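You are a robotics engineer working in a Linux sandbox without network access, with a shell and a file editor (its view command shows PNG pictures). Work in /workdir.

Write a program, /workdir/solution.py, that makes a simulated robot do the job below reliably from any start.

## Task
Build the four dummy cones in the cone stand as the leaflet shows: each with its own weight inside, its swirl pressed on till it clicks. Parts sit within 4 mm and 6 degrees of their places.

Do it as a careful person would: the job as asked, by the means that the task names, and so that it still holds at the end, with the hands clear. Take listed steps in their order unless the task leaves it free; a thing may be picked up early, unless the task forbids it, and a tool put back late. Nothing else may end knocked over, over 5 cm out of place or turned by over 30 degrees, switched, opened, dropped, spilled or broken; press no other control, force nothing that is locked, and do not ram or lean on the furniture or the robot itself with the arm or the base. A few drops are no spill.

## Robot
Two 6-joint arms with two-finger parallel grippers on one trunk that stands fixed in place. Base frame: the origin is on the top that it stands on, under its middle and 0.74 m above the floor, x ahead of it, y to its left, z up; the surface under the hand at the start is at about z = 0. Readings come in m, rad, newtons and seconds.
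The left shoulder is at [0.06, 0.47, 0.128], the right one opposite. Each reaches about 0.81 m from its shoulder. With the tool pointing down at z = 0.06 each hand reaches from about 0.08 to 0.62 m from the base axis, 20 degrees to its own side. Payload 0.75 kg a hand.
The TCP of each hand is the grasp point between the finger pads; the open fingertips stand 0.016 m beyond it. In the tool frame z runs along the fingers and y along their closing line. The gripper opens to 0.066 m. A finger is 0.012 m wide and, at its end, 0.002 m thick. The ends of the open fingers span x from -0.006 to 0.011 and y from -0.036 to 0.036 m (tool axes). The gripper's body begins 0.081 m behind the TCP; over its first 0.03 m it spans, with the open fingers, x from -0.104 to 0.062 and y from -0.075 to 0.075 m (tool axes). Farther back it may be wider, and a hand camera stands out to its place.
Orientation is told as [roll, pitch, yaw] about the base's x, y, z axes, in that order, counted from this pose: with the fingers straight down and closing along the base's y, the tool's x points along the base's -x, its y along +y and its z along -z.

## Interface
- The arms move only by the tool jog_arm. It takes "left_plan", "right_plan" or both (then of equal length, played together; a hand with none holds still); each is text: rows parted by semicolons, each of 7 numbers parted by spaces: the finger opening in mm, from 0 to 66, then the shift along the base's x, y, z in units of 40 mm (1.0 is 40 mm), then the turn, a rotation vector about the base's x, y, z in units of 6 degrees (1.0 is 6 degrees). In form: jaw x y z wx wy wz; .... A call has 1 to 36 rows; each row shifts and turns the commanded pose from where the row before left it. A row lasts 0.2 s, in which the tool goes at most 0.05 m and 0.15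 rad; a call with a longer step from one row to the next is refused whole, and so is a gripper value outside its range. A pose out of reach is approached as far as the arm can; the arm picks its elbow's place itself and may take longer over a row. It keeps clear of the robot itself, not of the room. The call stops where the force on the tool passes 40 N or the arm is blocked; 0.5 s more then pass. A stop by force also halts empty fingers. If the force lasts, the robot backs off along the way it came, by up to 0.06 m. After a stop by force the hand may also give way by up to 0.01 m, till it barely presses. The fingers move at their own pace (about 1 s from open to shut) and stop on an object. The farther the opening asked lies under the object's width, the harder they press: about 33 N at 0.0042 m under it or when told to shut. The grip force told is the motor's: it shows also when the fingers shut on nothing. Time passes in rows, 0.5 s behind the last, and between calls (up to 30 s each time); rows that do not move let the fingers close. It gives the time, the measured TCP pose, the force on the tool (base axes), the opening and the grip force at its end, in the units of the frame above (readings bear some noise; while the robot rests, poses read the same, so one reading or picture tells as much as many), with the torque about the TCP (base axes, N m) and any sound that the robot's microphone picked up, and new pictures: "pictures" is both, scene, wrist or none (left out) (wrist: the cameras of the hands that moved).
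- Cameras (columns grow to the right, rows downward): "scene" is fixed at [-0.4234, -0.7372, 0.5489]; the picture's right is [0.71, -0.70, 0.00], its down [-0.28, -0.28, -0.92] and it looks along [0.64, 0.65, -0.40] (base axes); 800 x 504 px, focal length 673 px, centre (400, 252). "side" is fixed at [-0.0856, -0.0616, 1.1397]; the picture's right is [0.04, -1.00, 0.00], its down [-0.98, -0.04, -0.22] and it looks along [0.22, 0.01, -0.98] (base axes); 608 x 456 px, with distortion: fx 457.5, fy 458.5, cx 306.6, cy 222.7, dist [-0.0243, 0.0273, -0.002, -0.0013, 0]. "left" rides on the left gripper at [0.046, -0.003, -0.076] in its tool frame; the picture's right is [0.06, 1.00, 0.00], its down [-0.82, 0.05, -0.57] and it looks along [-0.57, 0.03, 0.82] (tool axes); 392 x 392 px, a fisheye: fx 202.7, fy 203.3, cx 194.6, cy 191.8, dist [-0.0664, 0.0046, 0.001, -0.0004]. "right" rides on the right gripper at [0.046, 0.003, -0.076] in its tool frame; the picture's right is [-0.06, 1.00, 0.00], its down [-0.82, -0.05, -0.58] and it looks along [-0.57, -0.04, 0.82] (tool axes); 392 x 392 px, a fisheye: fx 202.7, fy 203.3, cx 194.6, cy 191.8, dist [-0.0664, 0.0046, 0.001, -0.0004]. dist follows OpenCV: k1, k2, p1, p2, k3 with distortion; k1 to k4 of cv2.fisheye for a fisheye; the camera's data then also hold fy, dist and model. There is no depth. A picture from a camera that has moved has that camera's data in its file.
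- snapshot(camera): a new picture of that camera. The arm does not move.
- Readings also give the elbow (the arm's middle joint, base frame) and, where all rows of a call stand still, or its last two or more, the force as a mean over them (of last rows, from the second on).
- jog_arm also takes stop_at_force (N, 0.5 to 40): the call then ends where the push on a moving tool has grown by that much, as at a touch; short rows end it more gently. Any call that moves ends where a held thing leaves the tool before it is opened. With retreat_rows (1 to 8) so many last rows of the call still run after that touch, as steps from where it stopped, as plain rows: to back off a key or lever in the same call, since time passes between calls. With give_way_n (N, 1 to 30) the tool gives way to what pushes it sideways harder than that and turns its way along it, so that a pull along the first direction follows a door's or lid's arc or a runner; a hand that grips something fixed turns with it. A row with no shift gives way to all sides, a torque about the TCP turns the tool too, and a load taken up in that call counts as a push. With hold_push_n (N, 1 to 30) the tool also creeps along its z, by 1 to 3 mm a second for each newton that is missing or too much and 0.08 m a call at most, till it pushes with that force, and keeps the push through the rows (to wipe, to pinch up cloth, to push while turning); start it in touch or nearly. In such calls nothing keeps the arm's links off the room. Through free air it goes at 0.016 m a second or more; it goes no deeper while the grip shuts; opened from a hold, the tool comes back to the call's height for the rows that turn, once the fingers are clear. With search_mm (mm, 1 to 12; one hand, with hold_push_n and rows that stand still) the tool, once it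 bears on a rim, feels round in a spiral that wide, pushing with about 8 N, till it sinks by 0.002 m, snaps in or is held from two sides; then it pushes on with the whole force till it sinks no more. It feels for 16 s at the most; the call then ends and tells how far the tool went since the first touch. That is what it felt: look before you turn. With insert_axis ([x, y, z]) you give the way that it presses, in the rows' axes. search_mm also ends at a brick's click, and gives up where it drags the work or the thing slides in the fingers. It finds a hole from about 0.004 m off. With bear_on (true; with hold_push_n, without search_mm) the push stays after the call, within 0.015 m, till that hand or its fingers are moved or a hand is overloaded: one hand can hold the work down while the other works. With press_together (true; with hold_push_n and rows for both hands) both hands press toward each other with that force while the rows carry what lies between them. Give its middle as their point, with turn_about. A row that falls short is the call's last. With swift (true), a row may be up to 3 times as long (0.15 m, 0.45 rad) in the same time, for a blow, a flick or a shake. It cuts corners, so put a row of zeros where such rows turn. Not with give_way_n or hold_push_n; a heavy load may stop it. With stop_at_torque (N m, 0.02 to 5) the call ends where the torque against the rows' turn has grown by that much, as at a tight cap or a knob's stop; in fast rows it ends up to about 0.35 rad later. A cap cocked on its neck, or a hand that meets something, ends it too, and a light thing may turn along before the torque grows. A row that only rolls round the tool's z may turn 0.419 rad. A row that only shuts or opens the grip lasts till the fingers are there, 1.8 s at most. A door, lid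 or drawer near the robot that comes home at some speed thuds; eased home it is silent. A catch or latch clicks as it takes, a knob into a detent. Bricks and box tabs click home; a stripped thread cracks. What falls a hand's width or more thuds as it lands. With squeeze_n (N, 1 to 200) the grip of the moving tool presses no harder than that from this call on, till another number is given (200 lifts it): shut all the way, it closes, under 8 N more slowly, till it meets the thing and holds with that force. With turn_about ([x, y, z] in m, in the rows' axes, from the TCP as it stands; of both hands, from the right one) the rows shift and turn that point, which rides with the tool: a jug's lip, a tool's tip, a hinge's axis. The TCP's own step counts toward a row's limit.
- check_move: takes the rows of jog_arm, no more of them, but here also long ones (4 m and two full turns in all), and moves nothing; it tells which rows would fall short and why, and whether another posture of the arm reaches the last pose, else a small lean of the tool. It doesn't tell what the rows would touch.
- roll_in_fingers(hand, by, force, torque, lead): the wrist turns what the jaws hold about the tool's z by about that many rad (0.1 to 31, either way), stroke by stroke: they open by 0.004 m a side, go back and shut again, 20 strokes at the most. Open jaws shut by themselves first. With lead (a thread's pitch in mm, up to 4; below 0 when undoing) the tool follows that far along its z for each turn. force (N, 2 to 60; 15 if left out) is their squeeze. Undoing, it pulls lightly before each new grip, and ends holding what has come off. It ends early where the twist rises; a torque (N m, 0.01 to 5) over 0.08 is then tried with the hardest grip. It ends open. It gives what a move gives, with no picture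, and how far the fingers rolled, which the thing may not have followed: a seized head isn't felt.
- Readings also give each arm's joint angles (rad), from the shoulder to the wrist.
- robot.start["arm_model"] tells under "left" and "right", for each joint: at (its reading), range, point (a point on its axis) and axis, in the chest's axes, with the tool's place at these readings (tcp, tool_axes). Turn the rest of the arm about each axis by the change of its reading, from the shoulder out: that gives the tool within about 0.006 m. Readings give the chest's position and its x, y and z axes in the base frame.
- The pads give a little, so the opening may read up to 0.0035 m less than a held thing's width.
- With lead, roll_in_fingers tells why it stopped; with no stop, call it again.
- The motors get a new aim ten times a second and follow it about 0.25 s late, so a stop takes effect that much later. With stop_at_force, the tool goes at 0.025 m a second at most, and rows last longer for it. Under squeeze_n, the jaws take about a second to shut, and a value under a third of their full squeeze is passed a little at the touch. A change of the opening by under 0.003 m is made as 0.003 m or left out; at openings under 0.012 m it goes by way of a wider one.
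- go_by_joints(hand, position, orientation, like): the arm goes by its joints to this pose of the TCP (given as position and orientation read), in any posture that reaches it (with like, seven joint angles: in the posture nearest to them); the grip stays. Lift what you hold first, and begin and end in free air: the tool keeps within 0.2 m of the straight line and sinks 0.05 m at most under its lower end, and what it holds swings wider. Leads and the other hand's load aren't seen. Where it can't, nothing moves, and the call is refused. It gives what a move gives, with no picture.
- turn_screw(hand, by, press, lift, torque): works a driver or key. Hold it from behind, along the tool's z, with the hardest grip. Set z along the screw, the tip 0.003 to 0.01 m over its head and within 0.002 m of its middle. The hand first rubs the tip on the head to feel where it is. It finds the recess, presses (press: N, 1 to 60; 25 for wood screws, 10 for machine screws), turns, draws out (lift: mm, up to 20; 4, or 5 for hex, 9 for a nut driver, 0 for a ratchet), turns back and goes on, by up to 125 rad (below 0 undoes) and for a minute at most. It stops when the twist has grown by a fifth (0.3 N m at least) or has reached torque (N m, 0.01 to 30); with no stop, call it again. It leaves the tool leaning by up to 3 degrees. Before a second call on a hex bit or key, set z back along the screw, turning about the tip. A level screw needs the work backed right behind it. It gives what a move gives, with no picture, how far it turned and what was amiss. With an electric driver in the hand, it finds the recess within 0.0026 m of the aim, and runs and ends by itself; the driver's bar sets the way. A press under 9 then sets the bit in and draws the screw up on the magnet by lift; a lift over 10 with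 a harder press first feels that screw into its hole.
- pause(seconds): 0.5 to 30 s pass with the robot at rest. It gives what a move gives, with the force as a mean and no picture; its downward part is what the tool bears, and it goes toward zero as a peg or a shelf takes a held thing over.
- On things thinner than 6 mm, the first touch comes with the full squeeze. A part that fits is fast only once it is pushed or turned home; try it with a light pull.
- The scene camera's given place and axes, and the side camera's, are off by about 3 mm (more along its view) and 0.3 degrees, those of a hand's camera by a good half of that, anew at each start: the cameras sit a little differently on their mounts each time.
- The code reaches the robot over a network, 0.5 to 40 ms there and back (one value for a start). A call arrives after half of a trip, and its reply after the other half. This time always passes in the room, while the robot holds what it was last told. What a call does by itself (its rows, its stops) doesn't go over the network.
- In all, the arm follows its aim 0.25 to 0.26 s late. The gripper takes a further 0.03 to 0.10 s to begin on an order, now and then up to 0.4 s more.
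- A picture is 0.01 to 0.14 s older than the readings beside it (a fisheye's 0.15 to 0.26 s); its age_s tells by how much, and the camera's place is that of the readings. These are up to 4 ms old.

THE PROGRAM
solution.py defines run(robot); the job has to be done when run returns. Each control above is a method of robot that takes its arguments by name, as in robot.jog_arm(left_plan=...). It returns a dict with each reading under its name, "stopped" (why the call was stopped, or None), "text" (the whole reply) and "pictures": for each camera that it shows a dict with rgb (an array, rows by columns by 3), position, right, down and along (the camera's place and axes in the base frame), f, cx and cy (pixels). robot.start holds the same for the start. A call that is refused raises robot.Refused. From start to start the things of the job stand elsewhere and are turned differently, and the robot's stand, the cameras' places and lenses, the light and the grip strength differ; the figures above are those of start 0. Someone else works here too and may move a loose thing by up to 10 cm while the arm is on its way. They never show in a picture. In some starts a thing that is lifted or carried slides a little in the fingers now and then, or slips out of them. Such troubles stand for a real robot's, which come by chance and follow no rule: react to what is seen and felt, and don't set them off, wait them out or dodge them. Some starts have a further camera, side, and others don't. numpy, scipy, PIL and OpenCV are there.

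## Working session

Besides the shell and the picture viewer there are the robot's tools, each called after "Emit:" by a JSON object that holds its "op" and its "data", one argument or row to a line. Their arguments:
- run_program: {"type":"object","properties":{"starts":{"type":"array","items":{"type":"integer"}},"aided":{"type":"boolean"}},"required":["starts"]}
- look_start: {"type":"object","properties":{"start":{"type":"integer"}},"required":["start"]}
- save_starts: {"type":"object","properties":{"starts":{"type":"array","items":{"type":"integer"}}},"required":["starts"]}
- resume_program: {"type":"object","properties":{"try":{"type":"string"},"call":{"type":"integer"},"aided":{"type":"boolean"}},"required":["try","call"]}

Start 0 reads:
time: 0.0
left_position: [0.2829, 0.4195, 0.2931]
left_orientation: [-0.002, 0.005, 0.0]
left_wrist_force: [-1.3, 0.3, 0.0]
left_ft_torque: [0.01, 0.03, -0.01]
left_grip_width: 0.066
left_finger_force: 0.1
left_joint angles: [0.222, -0.403, 0.0, 1.754, 0.003, 1.798, 0.22]
left_elbow: [-0.0009, 0.484, 0.4271]
right_position: [0.3958, -0.4701, 0.2045]
right_orientation: [-0.002, 0.01, 0.005]
right_wrist_force: [0.6, 0.6, -1.5]
right_ft_torque: [-0.02, 0.0, -0.01]
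right_grip_width: 0.066
right_finger_force: 0.1
right_joint angles: [0.002, -0.068, 0.0, 1.728, -0.002, 1.491, -0.003]
right_elbow: [0.0989, -0.47, 0.431]
chest position: [0.0001, 0.0, 0.1279]
chest axes: [[1.0, 0.0, 0.0], [0.0, 1.0, 0.0], [0.0, 0.0, 1.0]]
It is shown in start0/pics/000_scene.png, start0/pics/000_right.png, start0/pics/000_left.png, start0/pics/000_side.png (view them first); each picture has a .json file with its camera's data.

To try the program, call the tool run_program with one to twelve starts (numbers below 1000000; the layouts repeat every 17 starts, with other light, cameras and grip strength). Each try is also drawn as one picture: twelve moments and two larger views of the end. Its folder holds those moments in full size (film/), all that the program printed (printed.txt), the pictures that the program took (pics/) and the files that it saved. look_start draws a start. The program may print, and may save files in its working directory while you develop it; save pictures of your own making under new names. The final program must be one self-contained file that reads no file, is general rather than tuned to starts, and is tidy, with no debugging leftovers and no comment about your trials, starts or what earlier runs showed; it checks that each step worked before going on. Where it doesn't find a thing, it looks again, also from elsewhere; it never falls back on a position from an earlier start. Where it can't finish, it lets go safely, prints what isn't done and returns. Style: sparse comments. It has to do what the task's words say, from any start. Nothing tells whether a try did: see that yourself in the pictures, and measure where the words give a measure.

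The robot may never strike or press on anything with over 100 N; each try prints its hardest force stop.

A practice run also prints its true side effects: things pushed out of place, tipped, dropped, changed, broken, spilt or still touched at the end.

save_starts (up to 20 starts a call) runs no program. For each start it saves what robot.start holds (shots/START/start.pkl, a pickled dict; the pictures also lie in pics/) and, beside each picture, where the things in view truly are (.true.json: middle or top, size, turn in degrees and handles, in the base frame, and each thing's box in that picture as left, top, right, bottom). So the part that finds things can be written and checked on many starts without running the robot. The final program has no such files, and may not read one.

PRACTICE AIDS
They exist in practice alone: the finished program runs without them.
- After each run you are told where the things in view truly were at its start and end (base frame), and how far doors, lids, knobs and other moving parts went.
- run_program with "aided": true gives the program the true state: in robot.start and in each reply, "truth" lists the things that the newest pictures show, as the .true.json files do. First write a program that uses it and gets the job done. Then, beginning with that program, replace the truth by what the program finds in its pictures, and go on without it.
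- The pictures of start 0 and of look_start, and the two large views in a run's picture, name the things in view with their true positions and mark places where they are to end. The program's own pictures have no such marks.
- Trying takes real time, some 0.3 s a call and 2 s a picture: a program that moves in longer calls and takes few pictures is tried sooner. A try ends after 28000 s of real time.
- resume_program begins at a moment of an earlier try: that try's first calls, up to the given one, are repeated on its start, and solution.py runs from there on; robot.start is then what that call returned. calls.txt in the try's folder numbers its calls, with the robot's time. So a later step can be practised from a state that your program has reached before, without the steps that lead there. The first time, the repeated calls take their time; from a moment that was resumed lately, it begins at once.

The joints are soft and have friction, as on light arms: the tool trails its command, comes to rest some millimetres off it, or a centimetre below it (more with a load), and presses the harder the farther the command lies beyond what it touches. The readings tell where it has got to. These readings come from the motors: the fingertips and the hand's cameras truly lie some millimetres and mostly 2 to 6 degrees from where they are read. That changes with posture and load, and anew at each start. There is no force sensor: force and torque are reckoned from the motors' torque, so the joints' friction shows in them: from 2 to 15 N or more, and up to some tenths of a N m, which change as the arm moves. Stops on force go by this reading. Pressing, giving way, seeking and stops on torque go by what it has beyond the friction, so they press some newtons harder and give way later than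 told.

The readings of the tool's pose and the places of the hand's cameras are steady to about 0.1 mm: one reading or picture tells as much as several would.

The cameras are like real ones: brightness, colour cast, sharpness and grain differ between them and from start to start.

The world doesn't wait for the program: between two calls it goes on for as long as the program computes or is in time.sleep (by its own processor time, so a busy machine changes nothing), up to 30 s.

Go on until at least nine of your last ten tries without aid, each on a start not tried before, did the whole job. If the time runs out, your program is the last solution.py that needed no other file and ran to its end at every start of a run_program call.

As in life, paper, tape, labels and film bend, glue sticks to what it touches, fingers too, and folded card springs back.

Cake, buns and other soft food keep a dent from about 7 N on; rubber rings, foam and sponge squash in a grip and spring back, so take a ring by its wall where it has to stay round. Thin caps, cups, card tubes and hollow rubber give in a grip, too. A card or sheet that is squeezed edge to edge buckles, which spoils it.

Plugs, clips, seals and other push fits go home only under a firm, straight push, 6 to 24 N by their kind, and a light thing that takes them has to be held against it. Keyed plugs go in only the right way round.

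```bash
cd /workdir; ls -laR . | head -50; for f in start0/pics/*.json; do echo $f; cat $f; echo; done; nproc; python3 -c "import cv2, scipy, numpy; print(cv2.__version__, scipy.__version__, numpy.__version__)"
```

```text
.:
total 16
drwxr-xr-x  4 agent agent 4096 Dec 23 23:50 .
drwxr-xr-x 22 root  root  4096 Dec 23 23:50 ..
drwxr-xr-x  2 agent agent 4096 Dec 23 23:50 pics
drwxr-xr-x  3 agent agent 4096 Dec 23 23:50 start0

./pics:
total 8
drwxr-xr-x 2 agent agent 4096 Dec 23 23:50 .
drwxr-xr-x 4 agent agent 4096 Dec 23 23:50 ..

./start0:
total 12
drwxr-xr-x 3 agent agent 4096 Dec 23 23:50 .
drwxr-xr-x 4 agent agent 4096 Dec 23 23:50 ..
drwxr-xr-x 2 agent agent 4096 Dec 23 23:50 pics

./start0/pics:
total 1356
drwxr-xr-x 2 agent agent   4096 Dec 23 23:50 .
drwxr-xr-x 3 agent agent   4096 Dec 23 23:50 ..
-rw-r--r-- 1 agent agent    271 Jan  1  1970 000_left.json
-rw-r--r-- 1 agent agent 185359 Jan  1  1970 000_left.png
-rw-r--r-- 1 agent agent    274 Jan  1  1970 000_right.json
-rw-r--r-- 1 agent agent 222854 Jan  1  1970 000_right.png
-rw-r--r-- 1 agent agent    198 Jan  1  1970 000_scene.json
-rw-r--r-- 1 agent agent 621778 Jan  1  1970 000_scene.png
-rw-r--r-- 1 agent agent    278 Jan  1  1970 000_side.json
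-rw-r--r-- 1 agent agent 327581 Jan  1  1970 000_side.png
start0/pics/000_left.json
{"position": [0.2376, 0.4166, 0.3688], "right": [-0.0607, 0.9981, -0.0026], "down": [0.82, 0.0513, 0.57], "along": [0.5691, 0.0325, -0.8216], "f": 202.7, "cx": 194.6, "cy": 191.8, "fy": 203.3, "dist": [-0.0664, 0.0046, 0.001, -0.0004], "model": "fisheye", "age_s": 0.236}
start0/pics/000_right.json
{"position": [0.3503, -0.4678, 0.28], "right": [0.054, 0.9986, -0.0046], "down": [0.8226, -0.0419, 0.5671], "along": [0.5661, -0.0345, -0.8236], "f": 202.7, "cx": 194.6, "cy": 191.8, "fy": 203.3, "dist": [-0.0664, 0.0046, 0.001, -0.0004], "model": "fisheye", "age_s": 0.173}
start0/pics/000_scene.json
{"position": [-0.4234, -0.7372, 0.5489], "right": [0.7135, -0.7007, 0.0], "down": [-0.2795, -0.2847, -0.917], "along": [0.6425, 0.6543, -0.399], "f": 673.4, "cx": 400.0, "cy": 252.0, "age_s": 0.093}
start0/pics/000_side.json
{"position": [-0.0856, -0.0616, 1.1397], "right": [0.0417, -0.9991, 0.0], "down": [-0.9757, -0.0407, -0.2153], "along": [0.2152, 0.009, -0.9765], "f": 457.5, "cx": 306.6, "cy": 222.7, "fy": 458.5, "dist": [-0.0243, 0.0273, -0.002, -0.0013, 0], "model": "radial", "age_s": 0.072}
2
4.12.0 1.16.1 2.3.5
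```

View /workdir/start0/pics/000_scene.png

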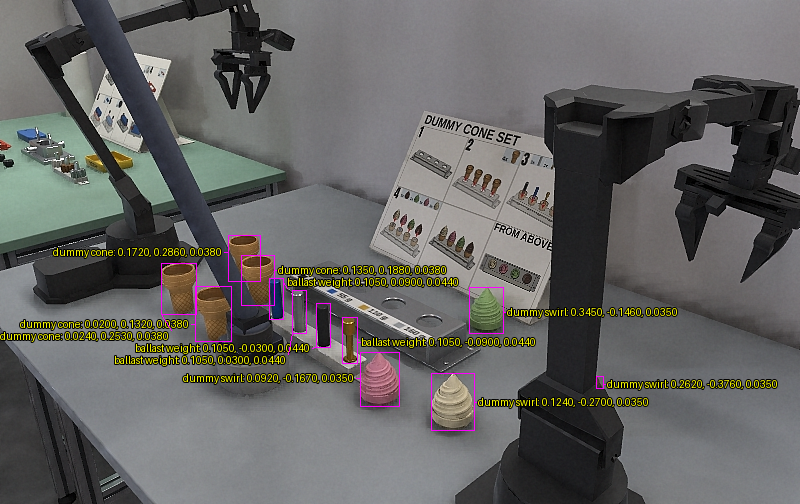

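View /workdir/start0/pics/000_right.png

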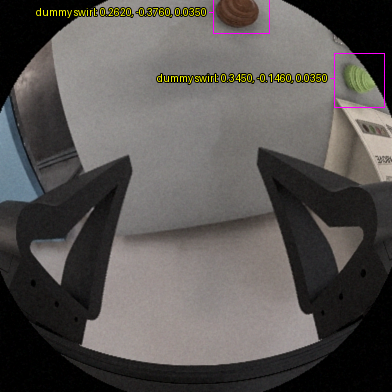

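View /workdir/start0/pics/000_left.png

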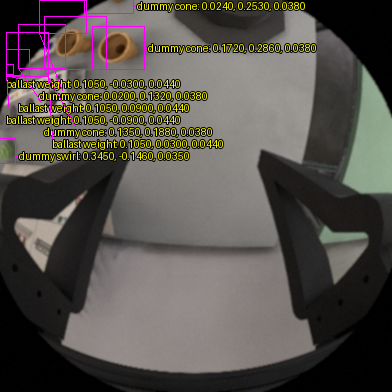

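View /workdir/start0/pics/000_side.png

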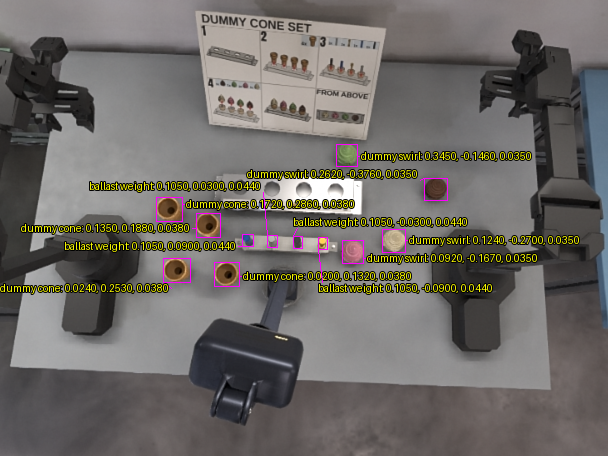

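Emit:
{"op": "save_starts", "data": {
  "starts": [0,1,2,3,4,5,6,7,8,9,10,11,12,13,14,15,16,17,18,19]
}}

```text
shots/0: start.pkl, pics/000_scene.true.json, pics/000_right.true.json, pics/000_left.true.json, pics/000_side.true.json
shots/1: start.pkl, pics/000_scene.true.json, pics/000_right.true.json, pics/000_left.true.json, pics/000_side.true.json
shots/2: start.pkl, pics/000_scene.true.json, pics/000_right.true.json, pics/000_left.true.json, pics/000_side.true.json
shots/3: start.pkl, pics/000_scene.true.json, pics/000_right.true.json, pics/000_left.true.json, pics/000_side.true.json
shots/4: start.pkl, pics/000_scene.true.json, pics/000_right.true.json, pics/000_left.true.json, pics/000_side.true.json
shots/5: start.pkl, pics/000_scene.true.json, pics/000_right.true.json, pics/000_left.true.json, pics/000_side.true.json
shots/6: start.pkl, pics/000_scene.true.json, pics/000_right.true.json, pics/000_left.true.json, pics/000_side.true.json
shots/7: start.pkl, pics/000_scene.true.json, pics/000_right.true.json, pics/000_left.true.json, pics/000_side.true.json
shots/8: start.pkl, pics/000_scene.true.json, pics/000_right.true.json, pics/000_left.true.json, pics/000_side.true.json
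shots/9: start.pkl, pics/000_scene.true.json, pics/000_right.true.json, pics/000_left.true.json, pics/000_side.true.json
shots/10: start.pkl, pics/000_scene.true.json, pics/000_right.true.json, pics/000_left.true.json, pics/000_side.true.json
shots/11: start.pkl, pics/000_scene.true.json, pics/000_right.true.json, pics/000_left.true.json, pics/000_side.true.json
shots/12: start.pkl, pics/000_scene.true.json, pics/000_right.true.json, pics/000_left.true.json, pics/000_side.true.json
shots/13: start.pkl, pics/000_scene.true.json, pics/000_right.true.json, pics/000_left.true.json, pics/000_side.true.json
shots/14: start.pkl, pics/000_scene.true.json, pics/000_right.true.json, pics/000_left.true.json, pics/000_side.true.json
shots/15: start.pkl, pics/000_scene.true.json, pics/000_right.true.json, pics/000_left.true.json, pics/000_side.true.json
shots/16: start.pkl, pics/000_scene.true.json, pics/000_right.true.json, pics/000_left.true.json, pics/000_side.true.json
shots/17: start.pkl, pics/000_scene.true.json, pics/000_right.true.json, pics/000_left.true.json, pics/000_side.true.json
shots/18: start.pkl, pics/000_scene.true.json, pics/000_right.true.json, pics/000_left.true.json, pics/000_side.true.json
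shots/19: start.pkl, pics/000_scene.true.json, pics/000_right.true.json, pics/000_left.true.json, pics/000_side.true.json
```

```bash
cd /workdir; ls shots/0 shots/0/pics; cat shots/0/pics/000_side.true.json; echo; python3 -c "
import pickle
d=pickle.load(open('shots/0/start.pkl','rb'))
for k,v in d.items():
    if k=='pictures':
        for c,p in v.items(): print(c,{a:(b if a!='rgb' else b.shape) for a,b in p.items()})
    else: print(k,repr(v))
"; free -g; pip list 2>/dev/null
```

```text
shots/0:
pics
start.pkl

shots/0/pics:
000_left.json
000_left.png
000_left.true.json
000_right.json
000_right.png
000_right.true.json
000_scene.json
000_scene.png
000_scene.true.json
000_side.json
000_side.png
000_side.true.json
{"time_s": 0.0, "things": [{"name": "dummy cone", "centre": [0.172, 0.286, 0.038], "size": [0.055, 0.055, 0.076], "yaw": 152.0, "tilt": 0, "foot_top_z": [0.0, 0.076], "box": [156, 197, 182, 221]}, {"name": "ballast weight", "centre": [0.105, -0.03, 0.044], "size": [0.018, 0.018, 0.08], "yaw": -90.0, "tilt": 0, "foot_top_z": [0.004, 0.084], "box": [293, 236, 302, 248]}, {"name": "dummy cone", "centre": [0.02, 0.132, 0.038], "size": [0.055, 0.055, 0.076], "yaw": 28.0, "tilt": 0, "foot_top_z": [0.0, 0.076], "box": [214, 262, 239, 286]}, {"name": "ballast weight", "centre": [0.105, 0.09, 0.044], "size": [0.018, 0.018, 0.08], "yaw": -90.0, "tilt": 0, "foot_top_z": [0.004, 0.084], "box": [242, 234, 253, 246]}, {"name": "dummy cone", "centre": [0.024, 0.253, 0.038], "size": [0.055, 0.055, 0.076], "yaw": 25.0, "tilt": 0, "foot_top_z": [0.0, 0.076], "box": [163, 258, 190, 282]}, {"name": "ballast weight", "centre": [0.105, -0.09, 0.044], "size": [0.018, 0.018, 0.08], "yaw": -90.0, "tilt": 0, "foot_top_z": [0.004, 0.084], "box": [318, 237, 327, 249]}, {"name": "dummy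 cone", "centre": [0.135, 0.188, 0.038], "size": [0.055, 0.055, 0.076], "yaw": -63.0, "tilt": 0, "foot_top_z": [0.0, 0.076], "box": [196, 213, 220, 237]}, {"name": "ballast weight", "centre": [0.105, 0.03, 0.044], "size": [0.018, 0.018, 0.08], "yaw": -90.0, "tilt": 0, "foot_top_z": [0.004, 0.084], "box": [267, 235, 277, 247]}, {"name": "dummy swirl", "centre": [0.124, -0.27, 0.035], "size": [0.054, 0.054, 0.07], "yaw": 35.0, "tilt": 0, "foot_top_z": [0.0, 0.07], "box": [382, 229, 405, 252]}, {"name": "dummy swirl", "centre": [0.092, -0.167, 0.035], "size": [0.054, 0.054, 0.07], "yaw": -178.0, "tilt": 0, "foot_top_z": [0.0, 0.07], "box": [342, 240, 363, 263]}, {"name": "dummy swirl", "centre": [0.345, -0.146, 0.035], "size": [0.054, 0.054, 0.07], "yaw": -160.0, "tilt": 0, "foot_top_z": [0.0, 0.07], "box": [336, 144, 357, 166]}, {"name": "dummy swirl", "centre": [0.262, -0.376, 0.035], "size": [0.054, 0.054, 0.07], "yaw": -30.0, "tilt": 0, "foot_top_z": [0.0, 0.07], "box": [424, 178, 447, 200]}]}
stopped None
text 'time: 0.0\nleft_position: [0.2829, 0.4195, 0.2931]\nleft_orientation: [-0.002, 0.005, 0.0]\nleft_wrist_force: [-1.3, 0.3, 0.0]\nleft_ft_torque: [0.01, 0.03, -0.01]\nleft_grip_width: 0.066\nleft_finger_force: 0.1\nleft_joint angles: [0.222, -0.403, 0.0, 1.754, 0.003, 1.798, 0.22]\nleft_elbow: [-0.0009, 0.484, 0.4271]\nright_position: [0.3958, -0.4701, 0.2045]\nright_orientation: [-0.002, 0.01, 0.005]\nright_wrist_force: [0.6, 0.6, -1.5]\nright_ft_torque: [-0.02, 0.0, -0.01]\nright_grip_width: 0.066\nright_finger_force: 0.1\nright_joint angles: [0.002, -0.068, 0.0, 1.728, -0.002, 1.491, -0.003]\nright_elbow: [0.0989, -0.47, 0.431]\nchest position: [0.0001, 0.0, 0.1279]\nchest axes: [[1.0, 0.0, 0.0], [0.0, 1.0, 0.0], [0.0, 0.0, 1.0]]'
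time 0.0
left_position [0.2829, 0.4195, 0.2931]
left_orientation [-0.002, 0.005, 0.0]
left_wrist_force [-1.3, 0.3, 0.0]
left_ft_torque [0.01, 0.03, -0.01]
left_grip_width 0.066
left_finger_force 0.1
left_joint angles [0.222, -0.403, 0.0, 1.754, 0.003, 1.798, 0.22]
left_elbow [-0.0009, 0.484, 0.4271]
right_position [0.3958, -0.4701, 0.2045]
right_orientation [-0.002, 0.01, 0.005]
right_wrist_force [0.6, 0.6, -1.5]
right_ft_torque [-0.02, 0.0, -0.01]
right_grip_width 0.066
right_finger_force 0.1
right_joint angles [0.002, -0.068, 0.0, 1.728, -0.002, 1.491, -0.003]
right_elbow [0.0989, -0.47, 0.431]
chest position [0.0001, 0.0, 0.1279]
chest axes [[1.0, 0.0, 0.0], [0.0, 1.0, 0.0], [0.0, 0.0, 1.0]]
scene {'position': array([-0.4234, -0.7372,  0.5489]), 'right': array([ 0.7135, -0.7007,  0.    ]), 'down': array([-0.2795, -0.2847, -0.917 ]), 'along': array([ 0.6425,  0.6543, -0.399 ]), 'f': 673.4, 'cx': 400.0, 'cy': 252.0, 'age_s': 0.093, 'rgb': (504, 800, 3)}
right {'position': array([ 0.3503, -0.4678,  0.28  ]), 'right': array([ 0.054 ,  0.9986, -0.0046]), 'down': array([ 0.8226, -0.0419,  0.5671]), 'along': array([ 0.5661, -0.0345, -0.8236]), 'f': 202.7, 'cx': 194.6, 'cy': 191.8, 'fy': 203.3, 'dist': array([-0.0664,  0.0046,  0.001 , -0.0004]), 'model': 'fisheye', 'age_s': 0.173, 'rgb': (392, 392, 3)}
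left {'position': array([0.2376, 0.4166, 0.3688]), 'right': array([-0.0607,  0.9981, -0.0026]), 'down': array([0.82  , 0.0513, 0.57  ]), 'along': array([ 0.5691,  0.0325, -0.8216]), 'f': 202.7, 'cx': 194.6, 'cy': 191.8, 'fy': 203.3, 'dist': array([-0.0664,  0.0046,  0.001 , -0.0004]), 'model': 'fisheye', 'age_s': 0.236, 'rgb': (392, 392, 3)}
side {'position': array([-0.0856, -0.0616,  1.1397]), 'right': array([ 0.0417, -0.9991,  0.    ]), 'down': array([-0.9757, -0.0407, -0.2153]), 'along': array([ 0.2152,  0.009 , -0.9765]), 'f': 457.5, 'cx': 306.6, 'cy': 222.7, 'fy': 458.5, 'dist': array([-0.0243,  0.0273, -0.002 , -0.0013,  0.    ]), 'model': 'radial', 'age_s': 0.072, 'rgb': (456, 608, 3)}
arm_model {'left': {'at': [0.22078, -0.40335, 0.0, 1.75406, 0.00262, 1.79734, 0.22061], 'range': [[-3.05433, 3.05433], [-1.81514, 1.22173], [0.0, 0.0], [0.03491, 3.10669], [-3.05433, 3.05433], [-1.8326, 2.19911], [-3.05433, 3.05433]], 'point': [[0.06, 0.47, -0.048], [0.06, 0.47, 0.0], [0.06, 0.47, 0.0], [-0.0014, 0.4838, 0.2993], [0.189, 0.441, 0.343], [0.2842, 0.4197, 0.3648], [0.2835, 0.4196, 0.2601]], 'axis': [[0.0, 0.0, -1.0], [0.219, 0.9757, 0.0], [0.0, 0.0, 0.0], [0.219, 0.9757, 0.0], [-0.9522, 0.2137, -0.2184], [0.2196, 0.9756, -0.0026], [0.0068, 0.0012, 1.0]], 'slides': [False, False, False, False, False, False, False], 'tcp': [0.2829, 0.4194, 0.1651], 'tool_axes': [[-1.0, 0.0, 0.006], [-0.0001, 1.0, -0.0012], [-0.006, -0.0012, -1.0]]}, 'right': {'at': [0.00122, -0.06737, 0.0, 1.72857, -0.00227, 1.49103, -0.00401], 'range': [[-3.05433, 3.05433], [-1.81514, 1.22173], [0.0, 0.0], [0.03491, 3.10669], [-3.05433, 3.05433], [-1.8326, 2.19911], [-3.05433, 3.05433]], 'point': [[0.06, -0.47, -0.048], [0.06, -0.47, 0.0], [0.06, -0.47, 0.0], [0.0992, -0.47, 0.3034], [0.2984, -0.4697, 0.2853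], [0.398, -0.4696, 0.2763], [0.3969, -0.4698, 0.1716]], 'axis': [[0.0, 0.0, 1.0], [-0.0012, 1.0, 0.0], [0.0, 0.0, 0.0], [-0.0012, 1.0, 0.0], [0.9959, 0.0012, -0.0902], [-0.0014, 1.0, -0.0023], [-0.0105, -0.0023, -0.9999]], 'slides': [False, False, False, False, False, False, False], 'tcp': [0.3959, -0.4701, 0.0766], 'tool_axes': [[-0.9999, -0.0046, 0.0098], [-0.0046, 1.0, -0.0023], [-0.0097, -0.0023, -1.0]]}}
               total        used        free      shared  buff/cache   available
Mem:               3           0           3           0           0           3
Swap:              0           0           0
```

```bash
cd /workdir; mkdir -p dev v; cat > dev/montage.py <<'E'
import cv2, numpy as np, sys
def montage(ims, cols):
    h=max(i.shape[0] for i in ims); w=max(i.shape[1] for i in ims)
    rows=(len(ims)+cols-1)//cols
    M=np.zeros((rows*h,cols*w,3),np.uint8)
    for k,i in enumerate(ims):
        M[k//cols*h:k//cols*h+i.shape[0],k%cols*w:k%cols*w+i.shape[1]]=i
    return M
E
python3 - <<'E'
import sys; sys.path.insert(0,'dev')
from montage import *
import os
for j in range(3):
    ims=[]
    for s in range(6*j,6*j+6):
        i=cv2.imread(f'shots/{s}/pics/000_scene.png'); cv2.putText(i,str(s),(10,30),0,1,(0,255,255),2); ims.append(i)
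    cv2.imwrite(f'v/scene{j}.png',montage(ims,2))
ims=[]
for s in range(20):
    if os.path.exists(f'shots/{s}/pics/000_side.png'):
        i=cv2.imread(f'shots/{s}/pics/000_side.png'); cv2.putText(i,str(s),(10,30),0,1,(0,255,255),2); ims.append(i)
print(len(ims))
cv2.imwrite('v/side0.png',montage(ims[:9],3));cv2.imwrite('v/side1.png',montage(ims[9:18],3))
E
```

```text
20
```

View /workdir/v/scene0.png

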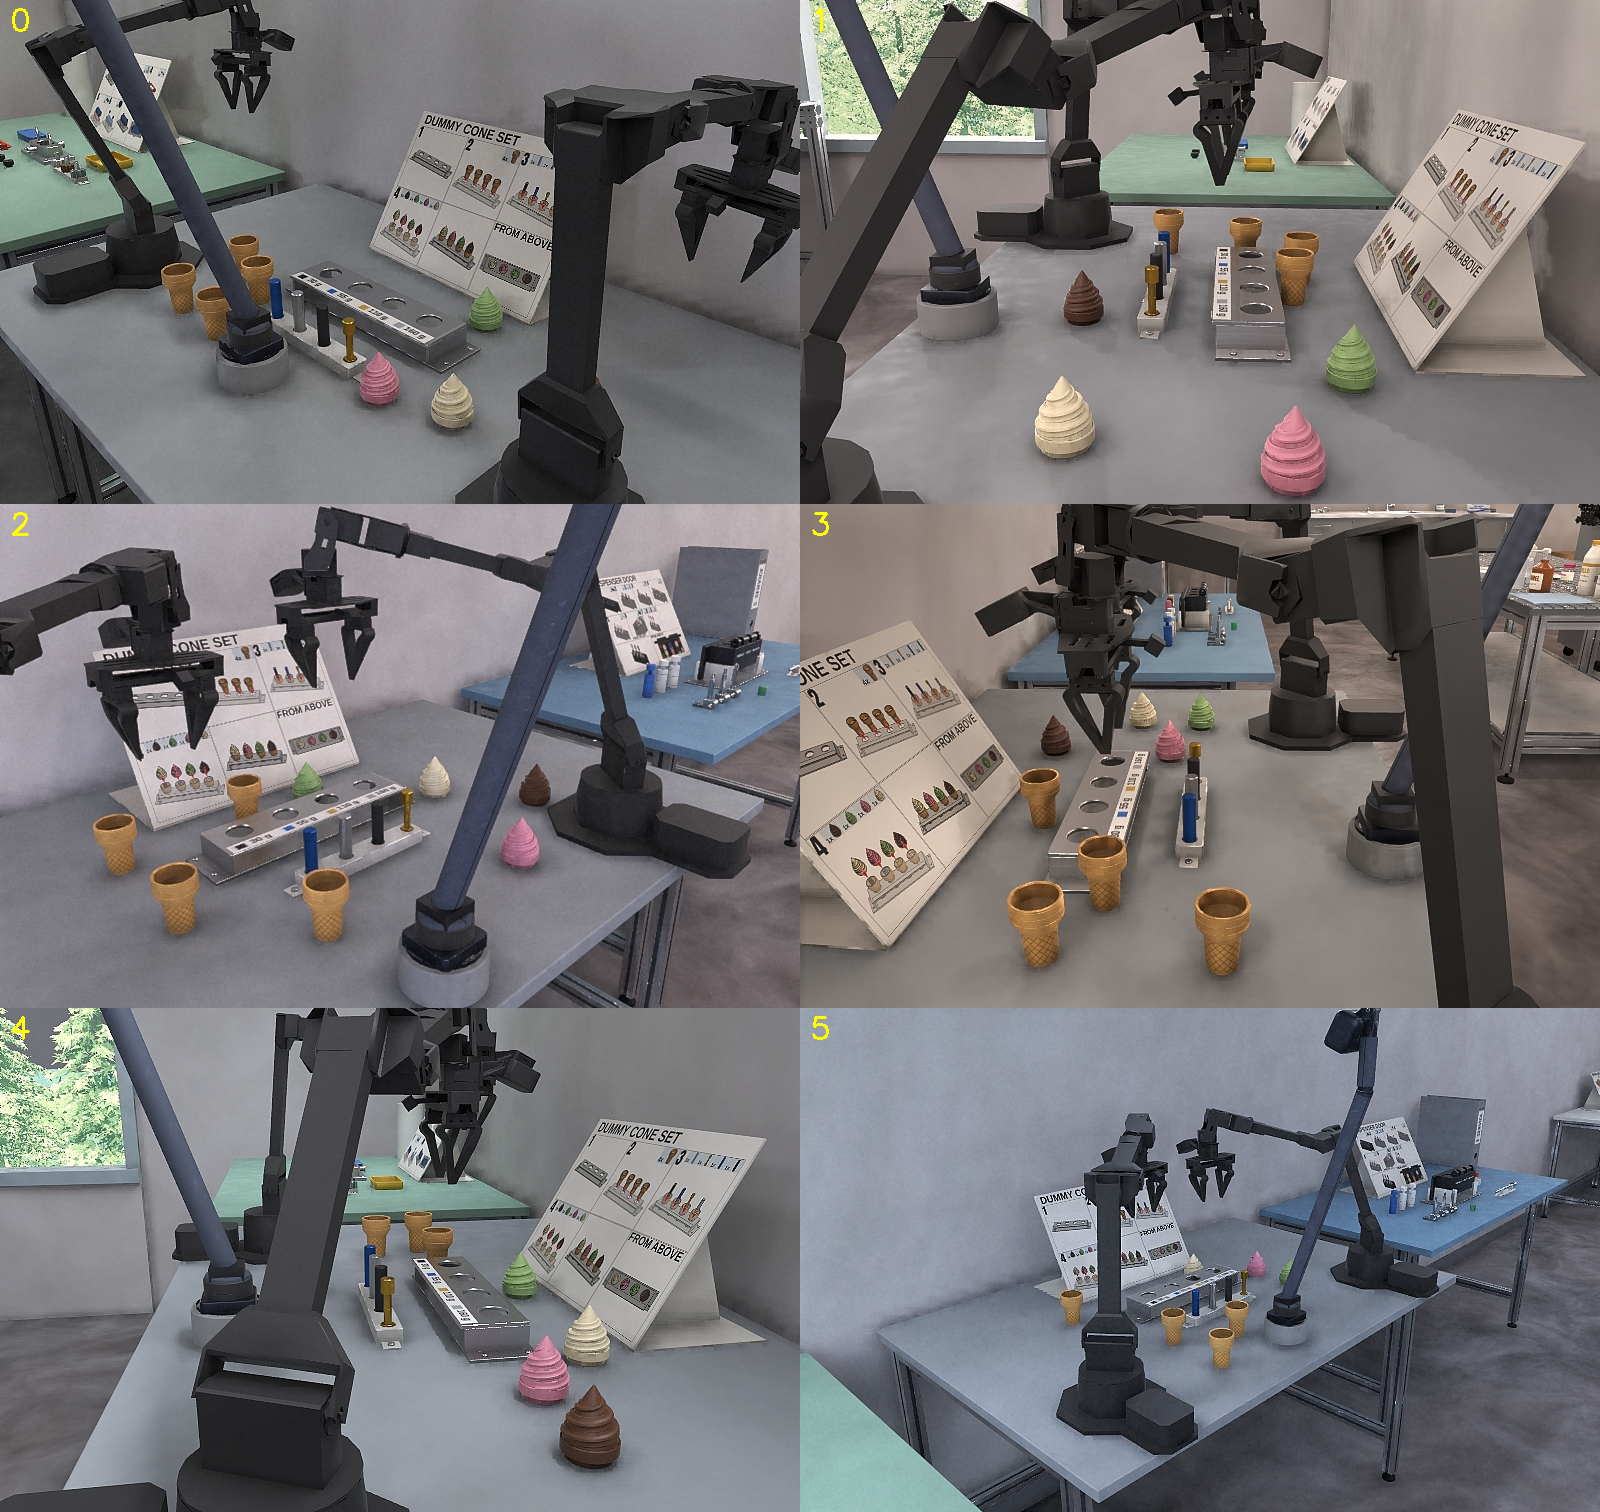

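View /workdir/v/side0.png

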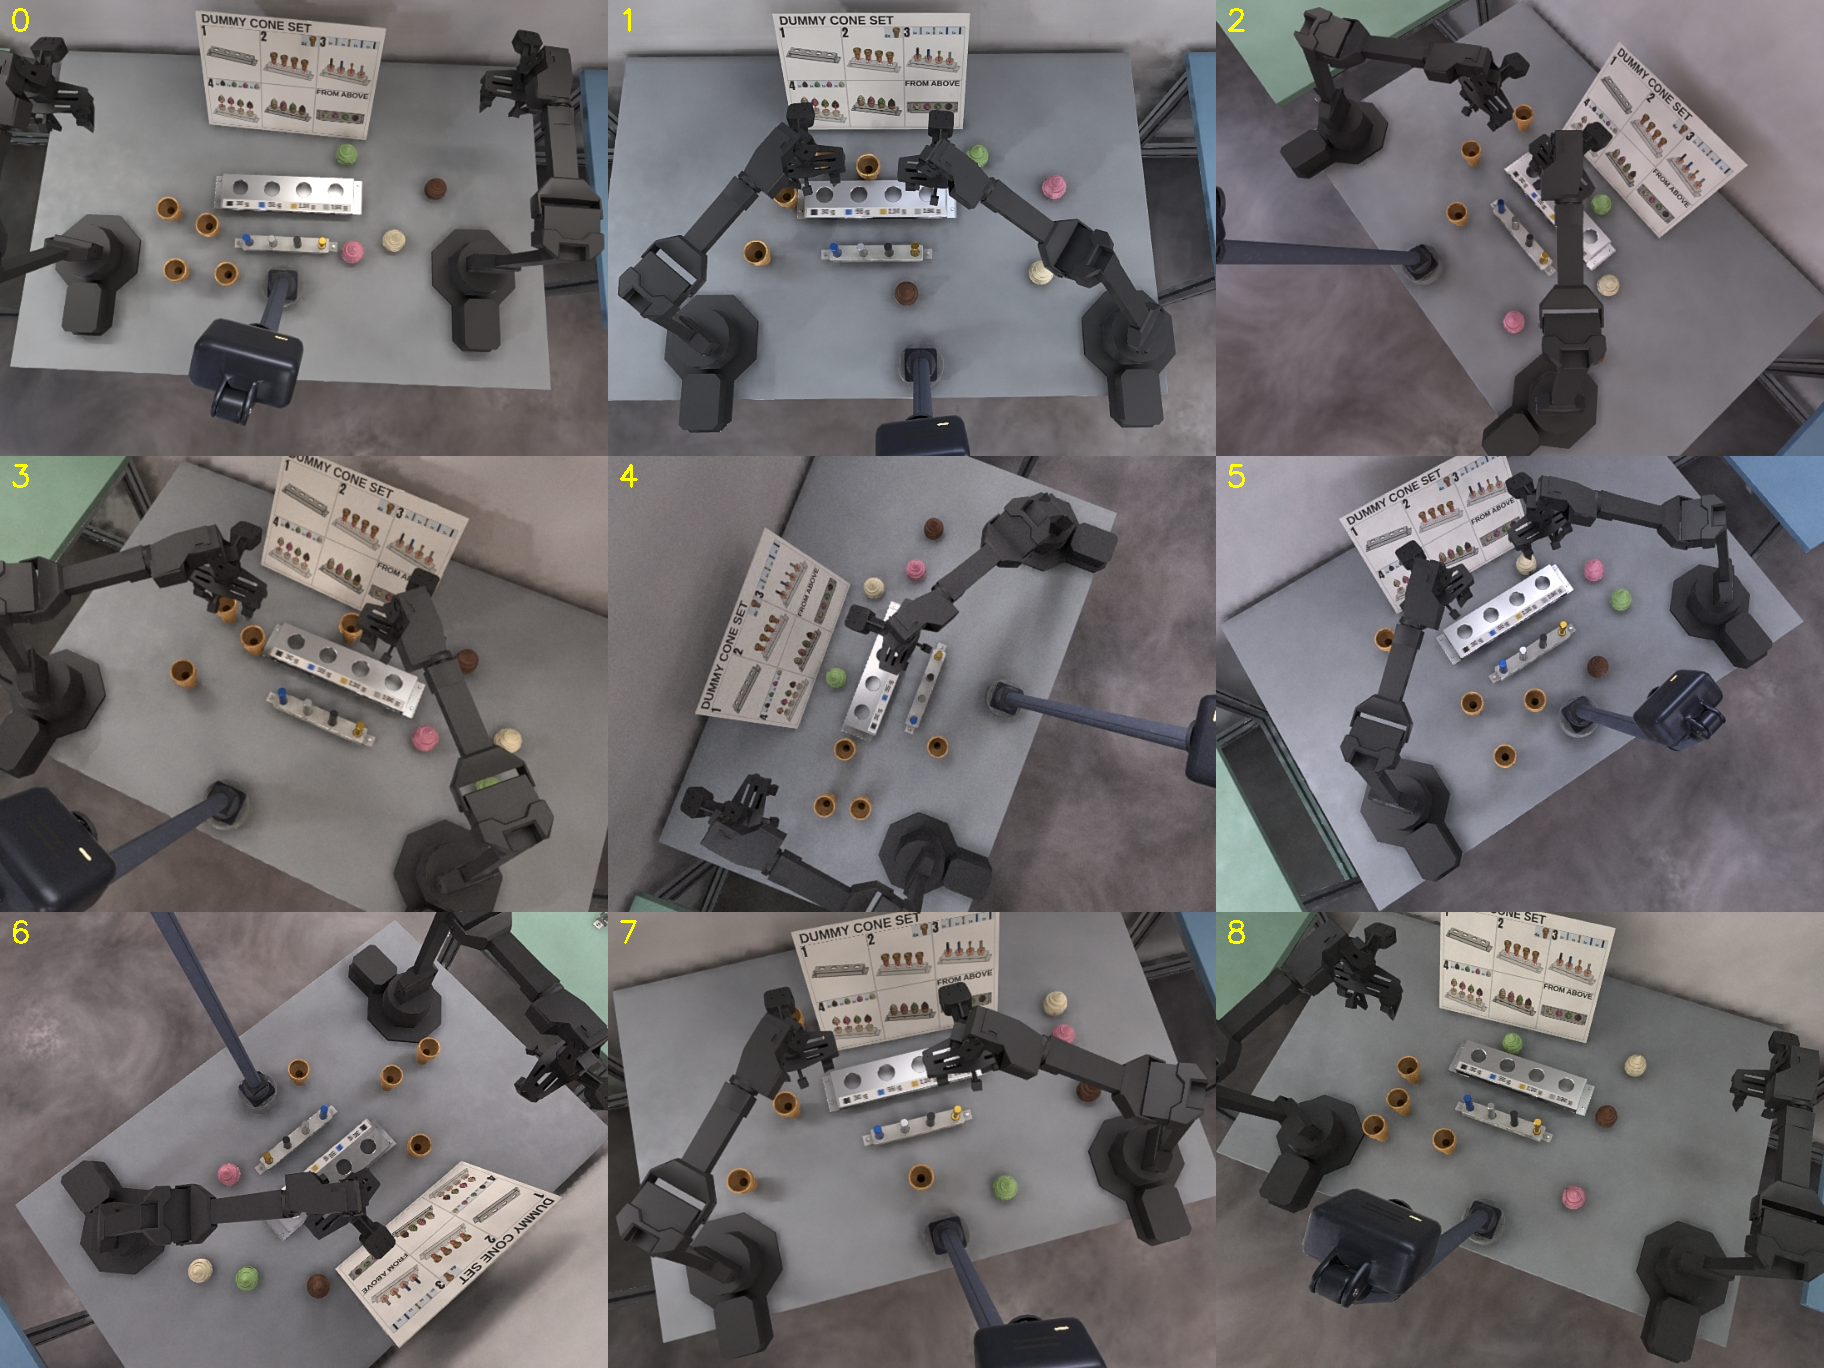

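```bash
cd /workdir; python3 - <<'E'
import sys; sys.path.insert(0,'dev')
from montage import *
import json,glob,pickle
a=cv2.imread('shots/3/pics/000_scene.png')[100:460,0:450]
b=cv2.imread('shots/2/pics/000_scene.png')[100:460,70:520]
cv2.imwrite('v/a.png',montage([cv2.resize(x,None,fx=2.2,fy=2.2,interpolation=cv2.INTER_CUBIC) for x in (a,b)],2))
for s in range(20):
    T={}
    for f in glob.glob(f'shots/{s}/pics/*.true.json'):
        for t in json.load(open(f))['things']:
            T[(t['name'],tuple(t['centre']))]=t
    d=pickle.load(open(f'shots/{s}/start.pkl','rb'))
    print(s,'L',d['left_position'],'R',d['right_position'],'sh',d['arm_model']['left']['point'][1],d['chest position'])
    for n in sorted(set(k[0] for k in T)):
        print('   ',n,[(k[1][0],k[1][1]) + ((T[k]['yaw'],) if 'weight' in n else ()) for k in sorted(T,key=lambda k:-k[1][1]) if k[0]==n], set(k[1][2] for k in T if k[0]==n))
E
```

```text
0 L [0.2829, 0.4195, 0.2931] R [0.3958, -0.4701, 0.2045] sh [0.06, 0.47, 0.0] [0.0001, 0.0, 0.1279]
    ballast weight [(0.105, 0.09, -90.0), (0.105, 0.03, -90.0), (0.105, -0.03, -90.0), (0.105, -0.09, -90.0)] {0.044}
    dummy cone [(0.172, 0.286), (0.024, 0.253), (0.135, 0.188), (0.02, 0.132)] {0.038}
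    dummy swirl [(0.345, -0.146), (0.092, -0.167), (0.124, -0.27), (0.262, -0.376)] {0.035}
1 L [0.3611, 0.2118, 0.2263] R [0.3513, -0.0431, 0.2234] sh [0.06, 0.47, 0.0] [0.0001, 0.0001, 0.1281]
    ballast weight [(0.255, 0.19, -90.0), (0.255, 0.13, -90.0), (0.255, 0.07, -90.0), (0.255, 0.01, -90.0)] {0.044}
    dummy cone [(0.247, 0.365), (0.384, 0.307), (0.469, 0.212), (0.45, 0.117)] {0.038}
    dummy swirl [(0.16, 0.031), (0.49, -0.142), (0.205, -0.279), (0.411, -0.324)] {0.035}
    leaflet [(0.665, 0.098)] {0.133}
2 L [0.3291, 0.1326, 0.2259] R [0.334, -0.1184, 0.2648] sh [0.06, 0.47, 0.0] [-0.0, -0.0, 0.128]
    ballast weight [(0.255, -0.01, -90.0), (0.255, -0.07, -90.0), (0.255, -0.13, -90.0), (0.255, -0.19, -90.0)] {0.044}
    dummy cone [(0.288, 0.166), (0.473, 0.165), (0.151, 0.043), (0.476, -0.042)] {0.038}
    dummy swirl [(0.481, -0.167), (0.097, -0.264), (0.346, -0.346), (0.203, -0.447)] {0.035}
    leaflet [(0.645, -0.129)] {0.133}
3 L [0.3314, 0.1264, 0.2252] R [0.3694, -0.1967, 0.226] sh [0.06, 0.47, 0.0] [-0.0, -0.0001, 0.1282]
    ballast weight [(0.255, -0.01, -90.0), (0.255, -0.07, -90.0), (0.255, -0.13, -90.0), (0.255, -0.19, -90.0)] {0.044}
    dummy cone [(0.211, 0.209), (0.397, 0.204), (0.348, 0.107), (0.469, -0.083)] {0.038}
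    dummy swirl [(0.305, -0.33), (0.517, -0.356), (0.257, -0.491), (0.374, -0.498)] {0.035}
    leaflet [(0.645, -0.017)] {0.133}
4 L [0.4371, 0.4079, 0.251] R [0.289, -0.0214, 0.2236] sh [0.06, 0.47, 0.0] [0.0002, 0.0001, 0.1279]
    ballast weight [(0.205, 0.14, -90.0), (0.205, 0.08, -90.0), (0.205, 0.02, -90.0), (0.205, -0.04, -90.0)] {0.044}
    dummy cone [(0.337, 0.423), (0.25, 0.397), (0.342, 0.272), (0.123, 0.18)] {0.038}
    dummy swirl [(0.44, 0.112), (0.434, -0.152), (0.346, -0.239), (0.342, -0.363)] {0.035}
    leaflet [(0.591, 0.071)] {0.133}
5 L [0.3183, 0.156, 0.2806] R [0.3382, -0.1066, 0.2606] sh [0.06, 0.47, 0.0] [-0.0, 0.0001, 0.1281]
    ballast weight [(0.205, 0.09, -90.0), (0.205, 0.03, -90.0), (0.205, -0.03, -90.0), (0.205, -0.09, -90.0)] {0.044}
    dummy cone [(0.421, 0.297), (0.014, 0.208), (0.165, 0.204), (0.088, 0.073)] {0.038}
    dummy swirl [(0.079, -0.115), (0.417, -0.12), (0.302, -0.261), (0.195, -0.272)] {0.035}
    leaflet [(0.582, 0.028)] {0.133}
6 L [0.4246, 0.4179, 0.2585] R [0.3507, -0.0511, 0.2237] sh [0.06, 0.47, 0.0] [0.0001, 0.0, 0.1281]
    ballast weight [(0.155, 0.09, -90.0), (0.155, 0.03, -90.0), (0.155, -0.03, -90.0), (0.155, -0.09, -90.0)] {0.044}
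    dummy cone [(0.202, 0.404), (0.196, 0.279), (0.371, 0.211), (0.034, 0.11)] {0.038}
    dummy swirl [(0.118, -0.189), (0.464, -0.19), (0.343, -0.308), (0.257, -0.382)] {0.035}
    leaflet [(0.562, 0.074)] {0.133}
7 L [0.3685, 0.1986, 0.2256] R [0.2747, -0.0932, 0.2769] sh [0.06, 0.47, 0.0] [-0.0003, 0.0001, 0.1282]
    ballast weight [(0.255, 0.09, -90.0), (0.255, 0.03, -90.0), (0.255, -0.03, -90.0), (0.255, -0.09, -90.0)] {0.044}
    dummy cone [(0.221, 0.403), (0.365, 0.274), (0.564, 0.222), (0.133, 0.024)] {0.038}
    dummy swirl [(0.069, -0.155), (0.38, -0.391), (0.465, -0.399), (0.239, -0.41)] {0.035}
    leaflet [(0.573, -0.049)] {0.133}
8 L [0.3092, 0.3432, 0.2791] R [0.3957, -0.4703, 0.2045] sh [0.06, 0.47, 0.0] [0.0, -0.0, 0.128]
    ballast weight [(0.255, 0.14, -90.0), (0.255, 0.08, -90.0), (0.255, 0.02, -90.0), (0.255, -0.04, -90.0)] {0.044}
    dummy cone [(0.115, 0.324), (0.287, 0.315), (0.198, 0.301), (0.142, 0.154)] {0.038}
    dummy swirl [(0.464, 0.105), (0.128, -0.179), (0.353, -0.192), (0.517, -0.223)] {0.035}
    leaflet [(0.623, 0.138)] {0.133}
9 L [0.3659, 0.203, 0.2253] R [0.3193, -0.1543, 0.2255] sh [0.06, 0.47, 0.0] [0.0001, 0.0001, 0.1282]
    ballast weight [(0.255, 0.04, -90.0), (0.255, -0.02, -90.0), (0.255, -0.08, -90.0), (0.255, -0.14, -90.0)] {0.044}
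    dummy cone [(0.286, 0.416), (0.413, 0.383), (0.487, 0.226), (0.242, 0.18)] {0.038}
    dummy swirl [(0.477, -0.104), (0.079, -0.182), (0.387, -0.303), (0.255, -0.35)] {0.035}
    leaflet [(0.645, -0.069)] {0.133}
10 L [0.3143, 0.1647, 0.2666] R [0.3437, -0.0847, 0.2244] sh [0.06, 0.47, 0.0] [-0.0001, 0.0001, 0.1281]
    ballast weight [(0.255, 0.09, -90.0), (0.255, 0.03, -90.0), (0.255, -0.03, -90.0), (0.255, -0.09, -90.0)] {0.044}
    dummy cone [(0.536, 0.364), (0.38, 0.288), (0.302, 0.202), (0.487, 0.088)] {0.038}
    dummy swirl [(0.101, -0.055), (0.274, -0.256), (0.568, -0.377), (0.353, -0.405)] {0.035}
    leaflet [(0.649, 0.069)] {0.133}
11 L [0.3445, 0.0824, 0.225] R [0.3179, -0.1566, 0.2719] sh [0.06, 0.47, 0.0] [-0.0, -0.0001, 0.1281]
    ballast weight [(0.105, 0.09, -90.0), (0.105, 0.03, -90.0), (0.105, -0.03, -90.0), (0.105, -0.09, -90.0)] {0.044}
    dummy cone [(0.374, 0.254), (0.155, 0.152), (-0.019, 0.106), (0.323, 0.001)] {0.038}
    dummy swirl [(0.135, -0.161), (0.044, -0.181), (0.299, -0.248), (0.174, -0.345)] {0.035}
    leaflet [(0.498, -0.082)] {0.133}
12 L [0.323, 0.3643, 0.3157] R [0.2894, -0.0197, 0.2238] sh [0.06, 0.47, 0.0] [-0.0002, -0.0001, 0.128]
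    ballast weight [(0.105, 0.14, -90.0), (0.105, 0.08, -90.0), (0.105, 0.02, -90.0), (0.105, -0.04, -90.0)] {0.044}
    dummy cone [(0.348, 0.367), (0.232, 0.319), (0.069, 0.307), (0.37, 0.26)] {0.038}
    dummy swirl [(0.095, -0.135), (0.273, -0.212), (0.006, -0.322), (0.267, -0.413)] {0.035}
    leaflet [(0.506, -0.008)] {0.133}
13 L [0.3325, 0.122, 0.2247] R [0.3609, -0.2118, 0.2256] sh [0.06, 0.47, 0.0] [0.0001, -0.0002, 0.128]
    ballast weight [(0.205, 0.04, -90.0), (0.205, -0.02, -90.0), (0.205, -0.08, -90.0), (0.205, -0.14, -90.0)] {0.044}
    dummy cone [(0.216, 0.314), (0.245, 0.174), (0.265, 0.005), (0.408, -0.081)] {0.038}
    dummy swirl [(0.501, -0.248), (0.103, -0.27), (0.223, -0.287), (0.423, -0.369)] {0.035}
    leaflet [(0.596, 0.024)] {0.133}
14 L [0.3857, 0.3716, 0.2743] R [0.3532, -0.0323, 0.2201] sh [0.06, 0.47, 0.0] [-0.0001, -0.0001, 0.128]
    ballast weight [(0.255, 0.09, -90.0), (0.255, 0.03, -90.0), (0.255, -0.03, -90.0), (0.255, -0.09, -90.0)] {0.044}
    dummy cone [(0.351, 0.284), (0.215, 0.283), (0.143, 0.085), (0.502, 0.065)] {0.038}
    dummy swirl [(0.495, -0.209), (0.146, -0.229), (0.284, -0.243), (0.132, -0.346)] {0.035}
    leaflet [(0.655, -0.082)] {0.133}
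15 L [0.3341, 0.2526, 0.2648] R [0.3957, -0.4707, 0.2044] sh [0.06, 0.47, 0.0] [-0.0001, -0.0, 0.128]
    ballast weight [(0.205, 0.04, -90.0), (0.205, -0.02, -90.0), (0.205, -0.08, -90.0), (0.205, -0.14, -90.0)] {0.044}
    dummy cone [(0.36, 0.391), (0.294, 0.287), (0.145, 0.214), (0.188, 0.101)] {0.038}
    dummy swirl [(0.042, -0.21), (0.532, -0.32), (0.291, -0.375), (0.348, -0.478)] {0.035}
    leaflet [(0.507, 0.056)] {0.133}
16 L [0.3504, 0.2288, 0.2257] R [0.2872, -0.0406, 0.245] sh [0.06, 0.47, 0.0] [0.0, 0.0, 0.128]
    ballast weight [(0.155, 0.09, -90.0), (0.155, 0.03, -90.0), (0.155, -0.03, -90.0), (0.155, -0.09, -90.0)] {0.044}
    dummy cone [(0.278, 0.392), (0.079, 0.3), (0.372, 0.26), (0.389, 0.082)] {0.038}
    dummy swirl [(0.071, -0.134), (0.186, -0.269), (0.368, -0.281), (0.311, -0.418)] {0.035}
    leaflet [(0.55, 0.016)] {0.133}
17 L [0.2896, 0.3014, 0.3046] R [0.3959, -0.47, 0.2046] sh [0.06, 0.47, 0.0] [0.0001, -0.0, 0.1279]
    ballast weight [(0.105, 0.09, -90.0), (0.105, 0.03, -90.0), (0.105, -0.03, -90.0), (0.105, -0.09, -90.0)] {0.044}
    dummy cone [(0.172, 0.286), (0.024, 0.253), (0.135, 0.188), (0.02, 0.132)] {0.038}
    dummy swirl [(0.345, -0.146), (0.092, -0.167), (0.124, -0.27), (0.262, -0.376)] {0.035}
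    leaflet [(0.504, 0.005)] {0.133}
18 L [0.3601, 0.2135, 0.2259] R [0.346, -0.0745, 0.2489] sh [0.06, 0.47, 0.0] [0.0001, 0.0003, 0.1283]
    ballast weight [(0.255, 0.19, -90.0), (0.255, 0.13, -90.0), (0.255, 0.07, -90.0), (0.255, 0.01, -90.0)] {0.044}
    dummy cone [(0.247, 0.365), (0.384, 0.307), (0.469, 0.212), (0.45, 0.117)] {0.038}
    dummy swirl [(0.16, 0.031), (0.49, -0.142), (0.205, -0.279), (0.411, -0.324)] {0.035}
    leaflet [(0.665, 0.099)] {0.133}
19 L [0.2747, 0.0944, 0.283] R [0.3103, -0.171, 0.2659] sh [0.06, 0.47, 0.0] [0.0, 0.0001, 0.128]
    ballast weight [(0.255, -0.01, -90.0), (0.255, -0.07, -90.0), (0.255, -0.13, -90.0), (0.255, -0.19, -90.0)] {0.044}
    dummy cone [(0.288, 0.166), (0.473, 0.165), (0.151, 0.043), (0.476, -0.042)] {0.038}
    dummy swirl [(0.481, -0.167), (0.097, -0.264), (0.346, -0.346), (0.203, -0.447)] {0.035}
    leaflet [(0.645, -0.129)] {0.133}
```

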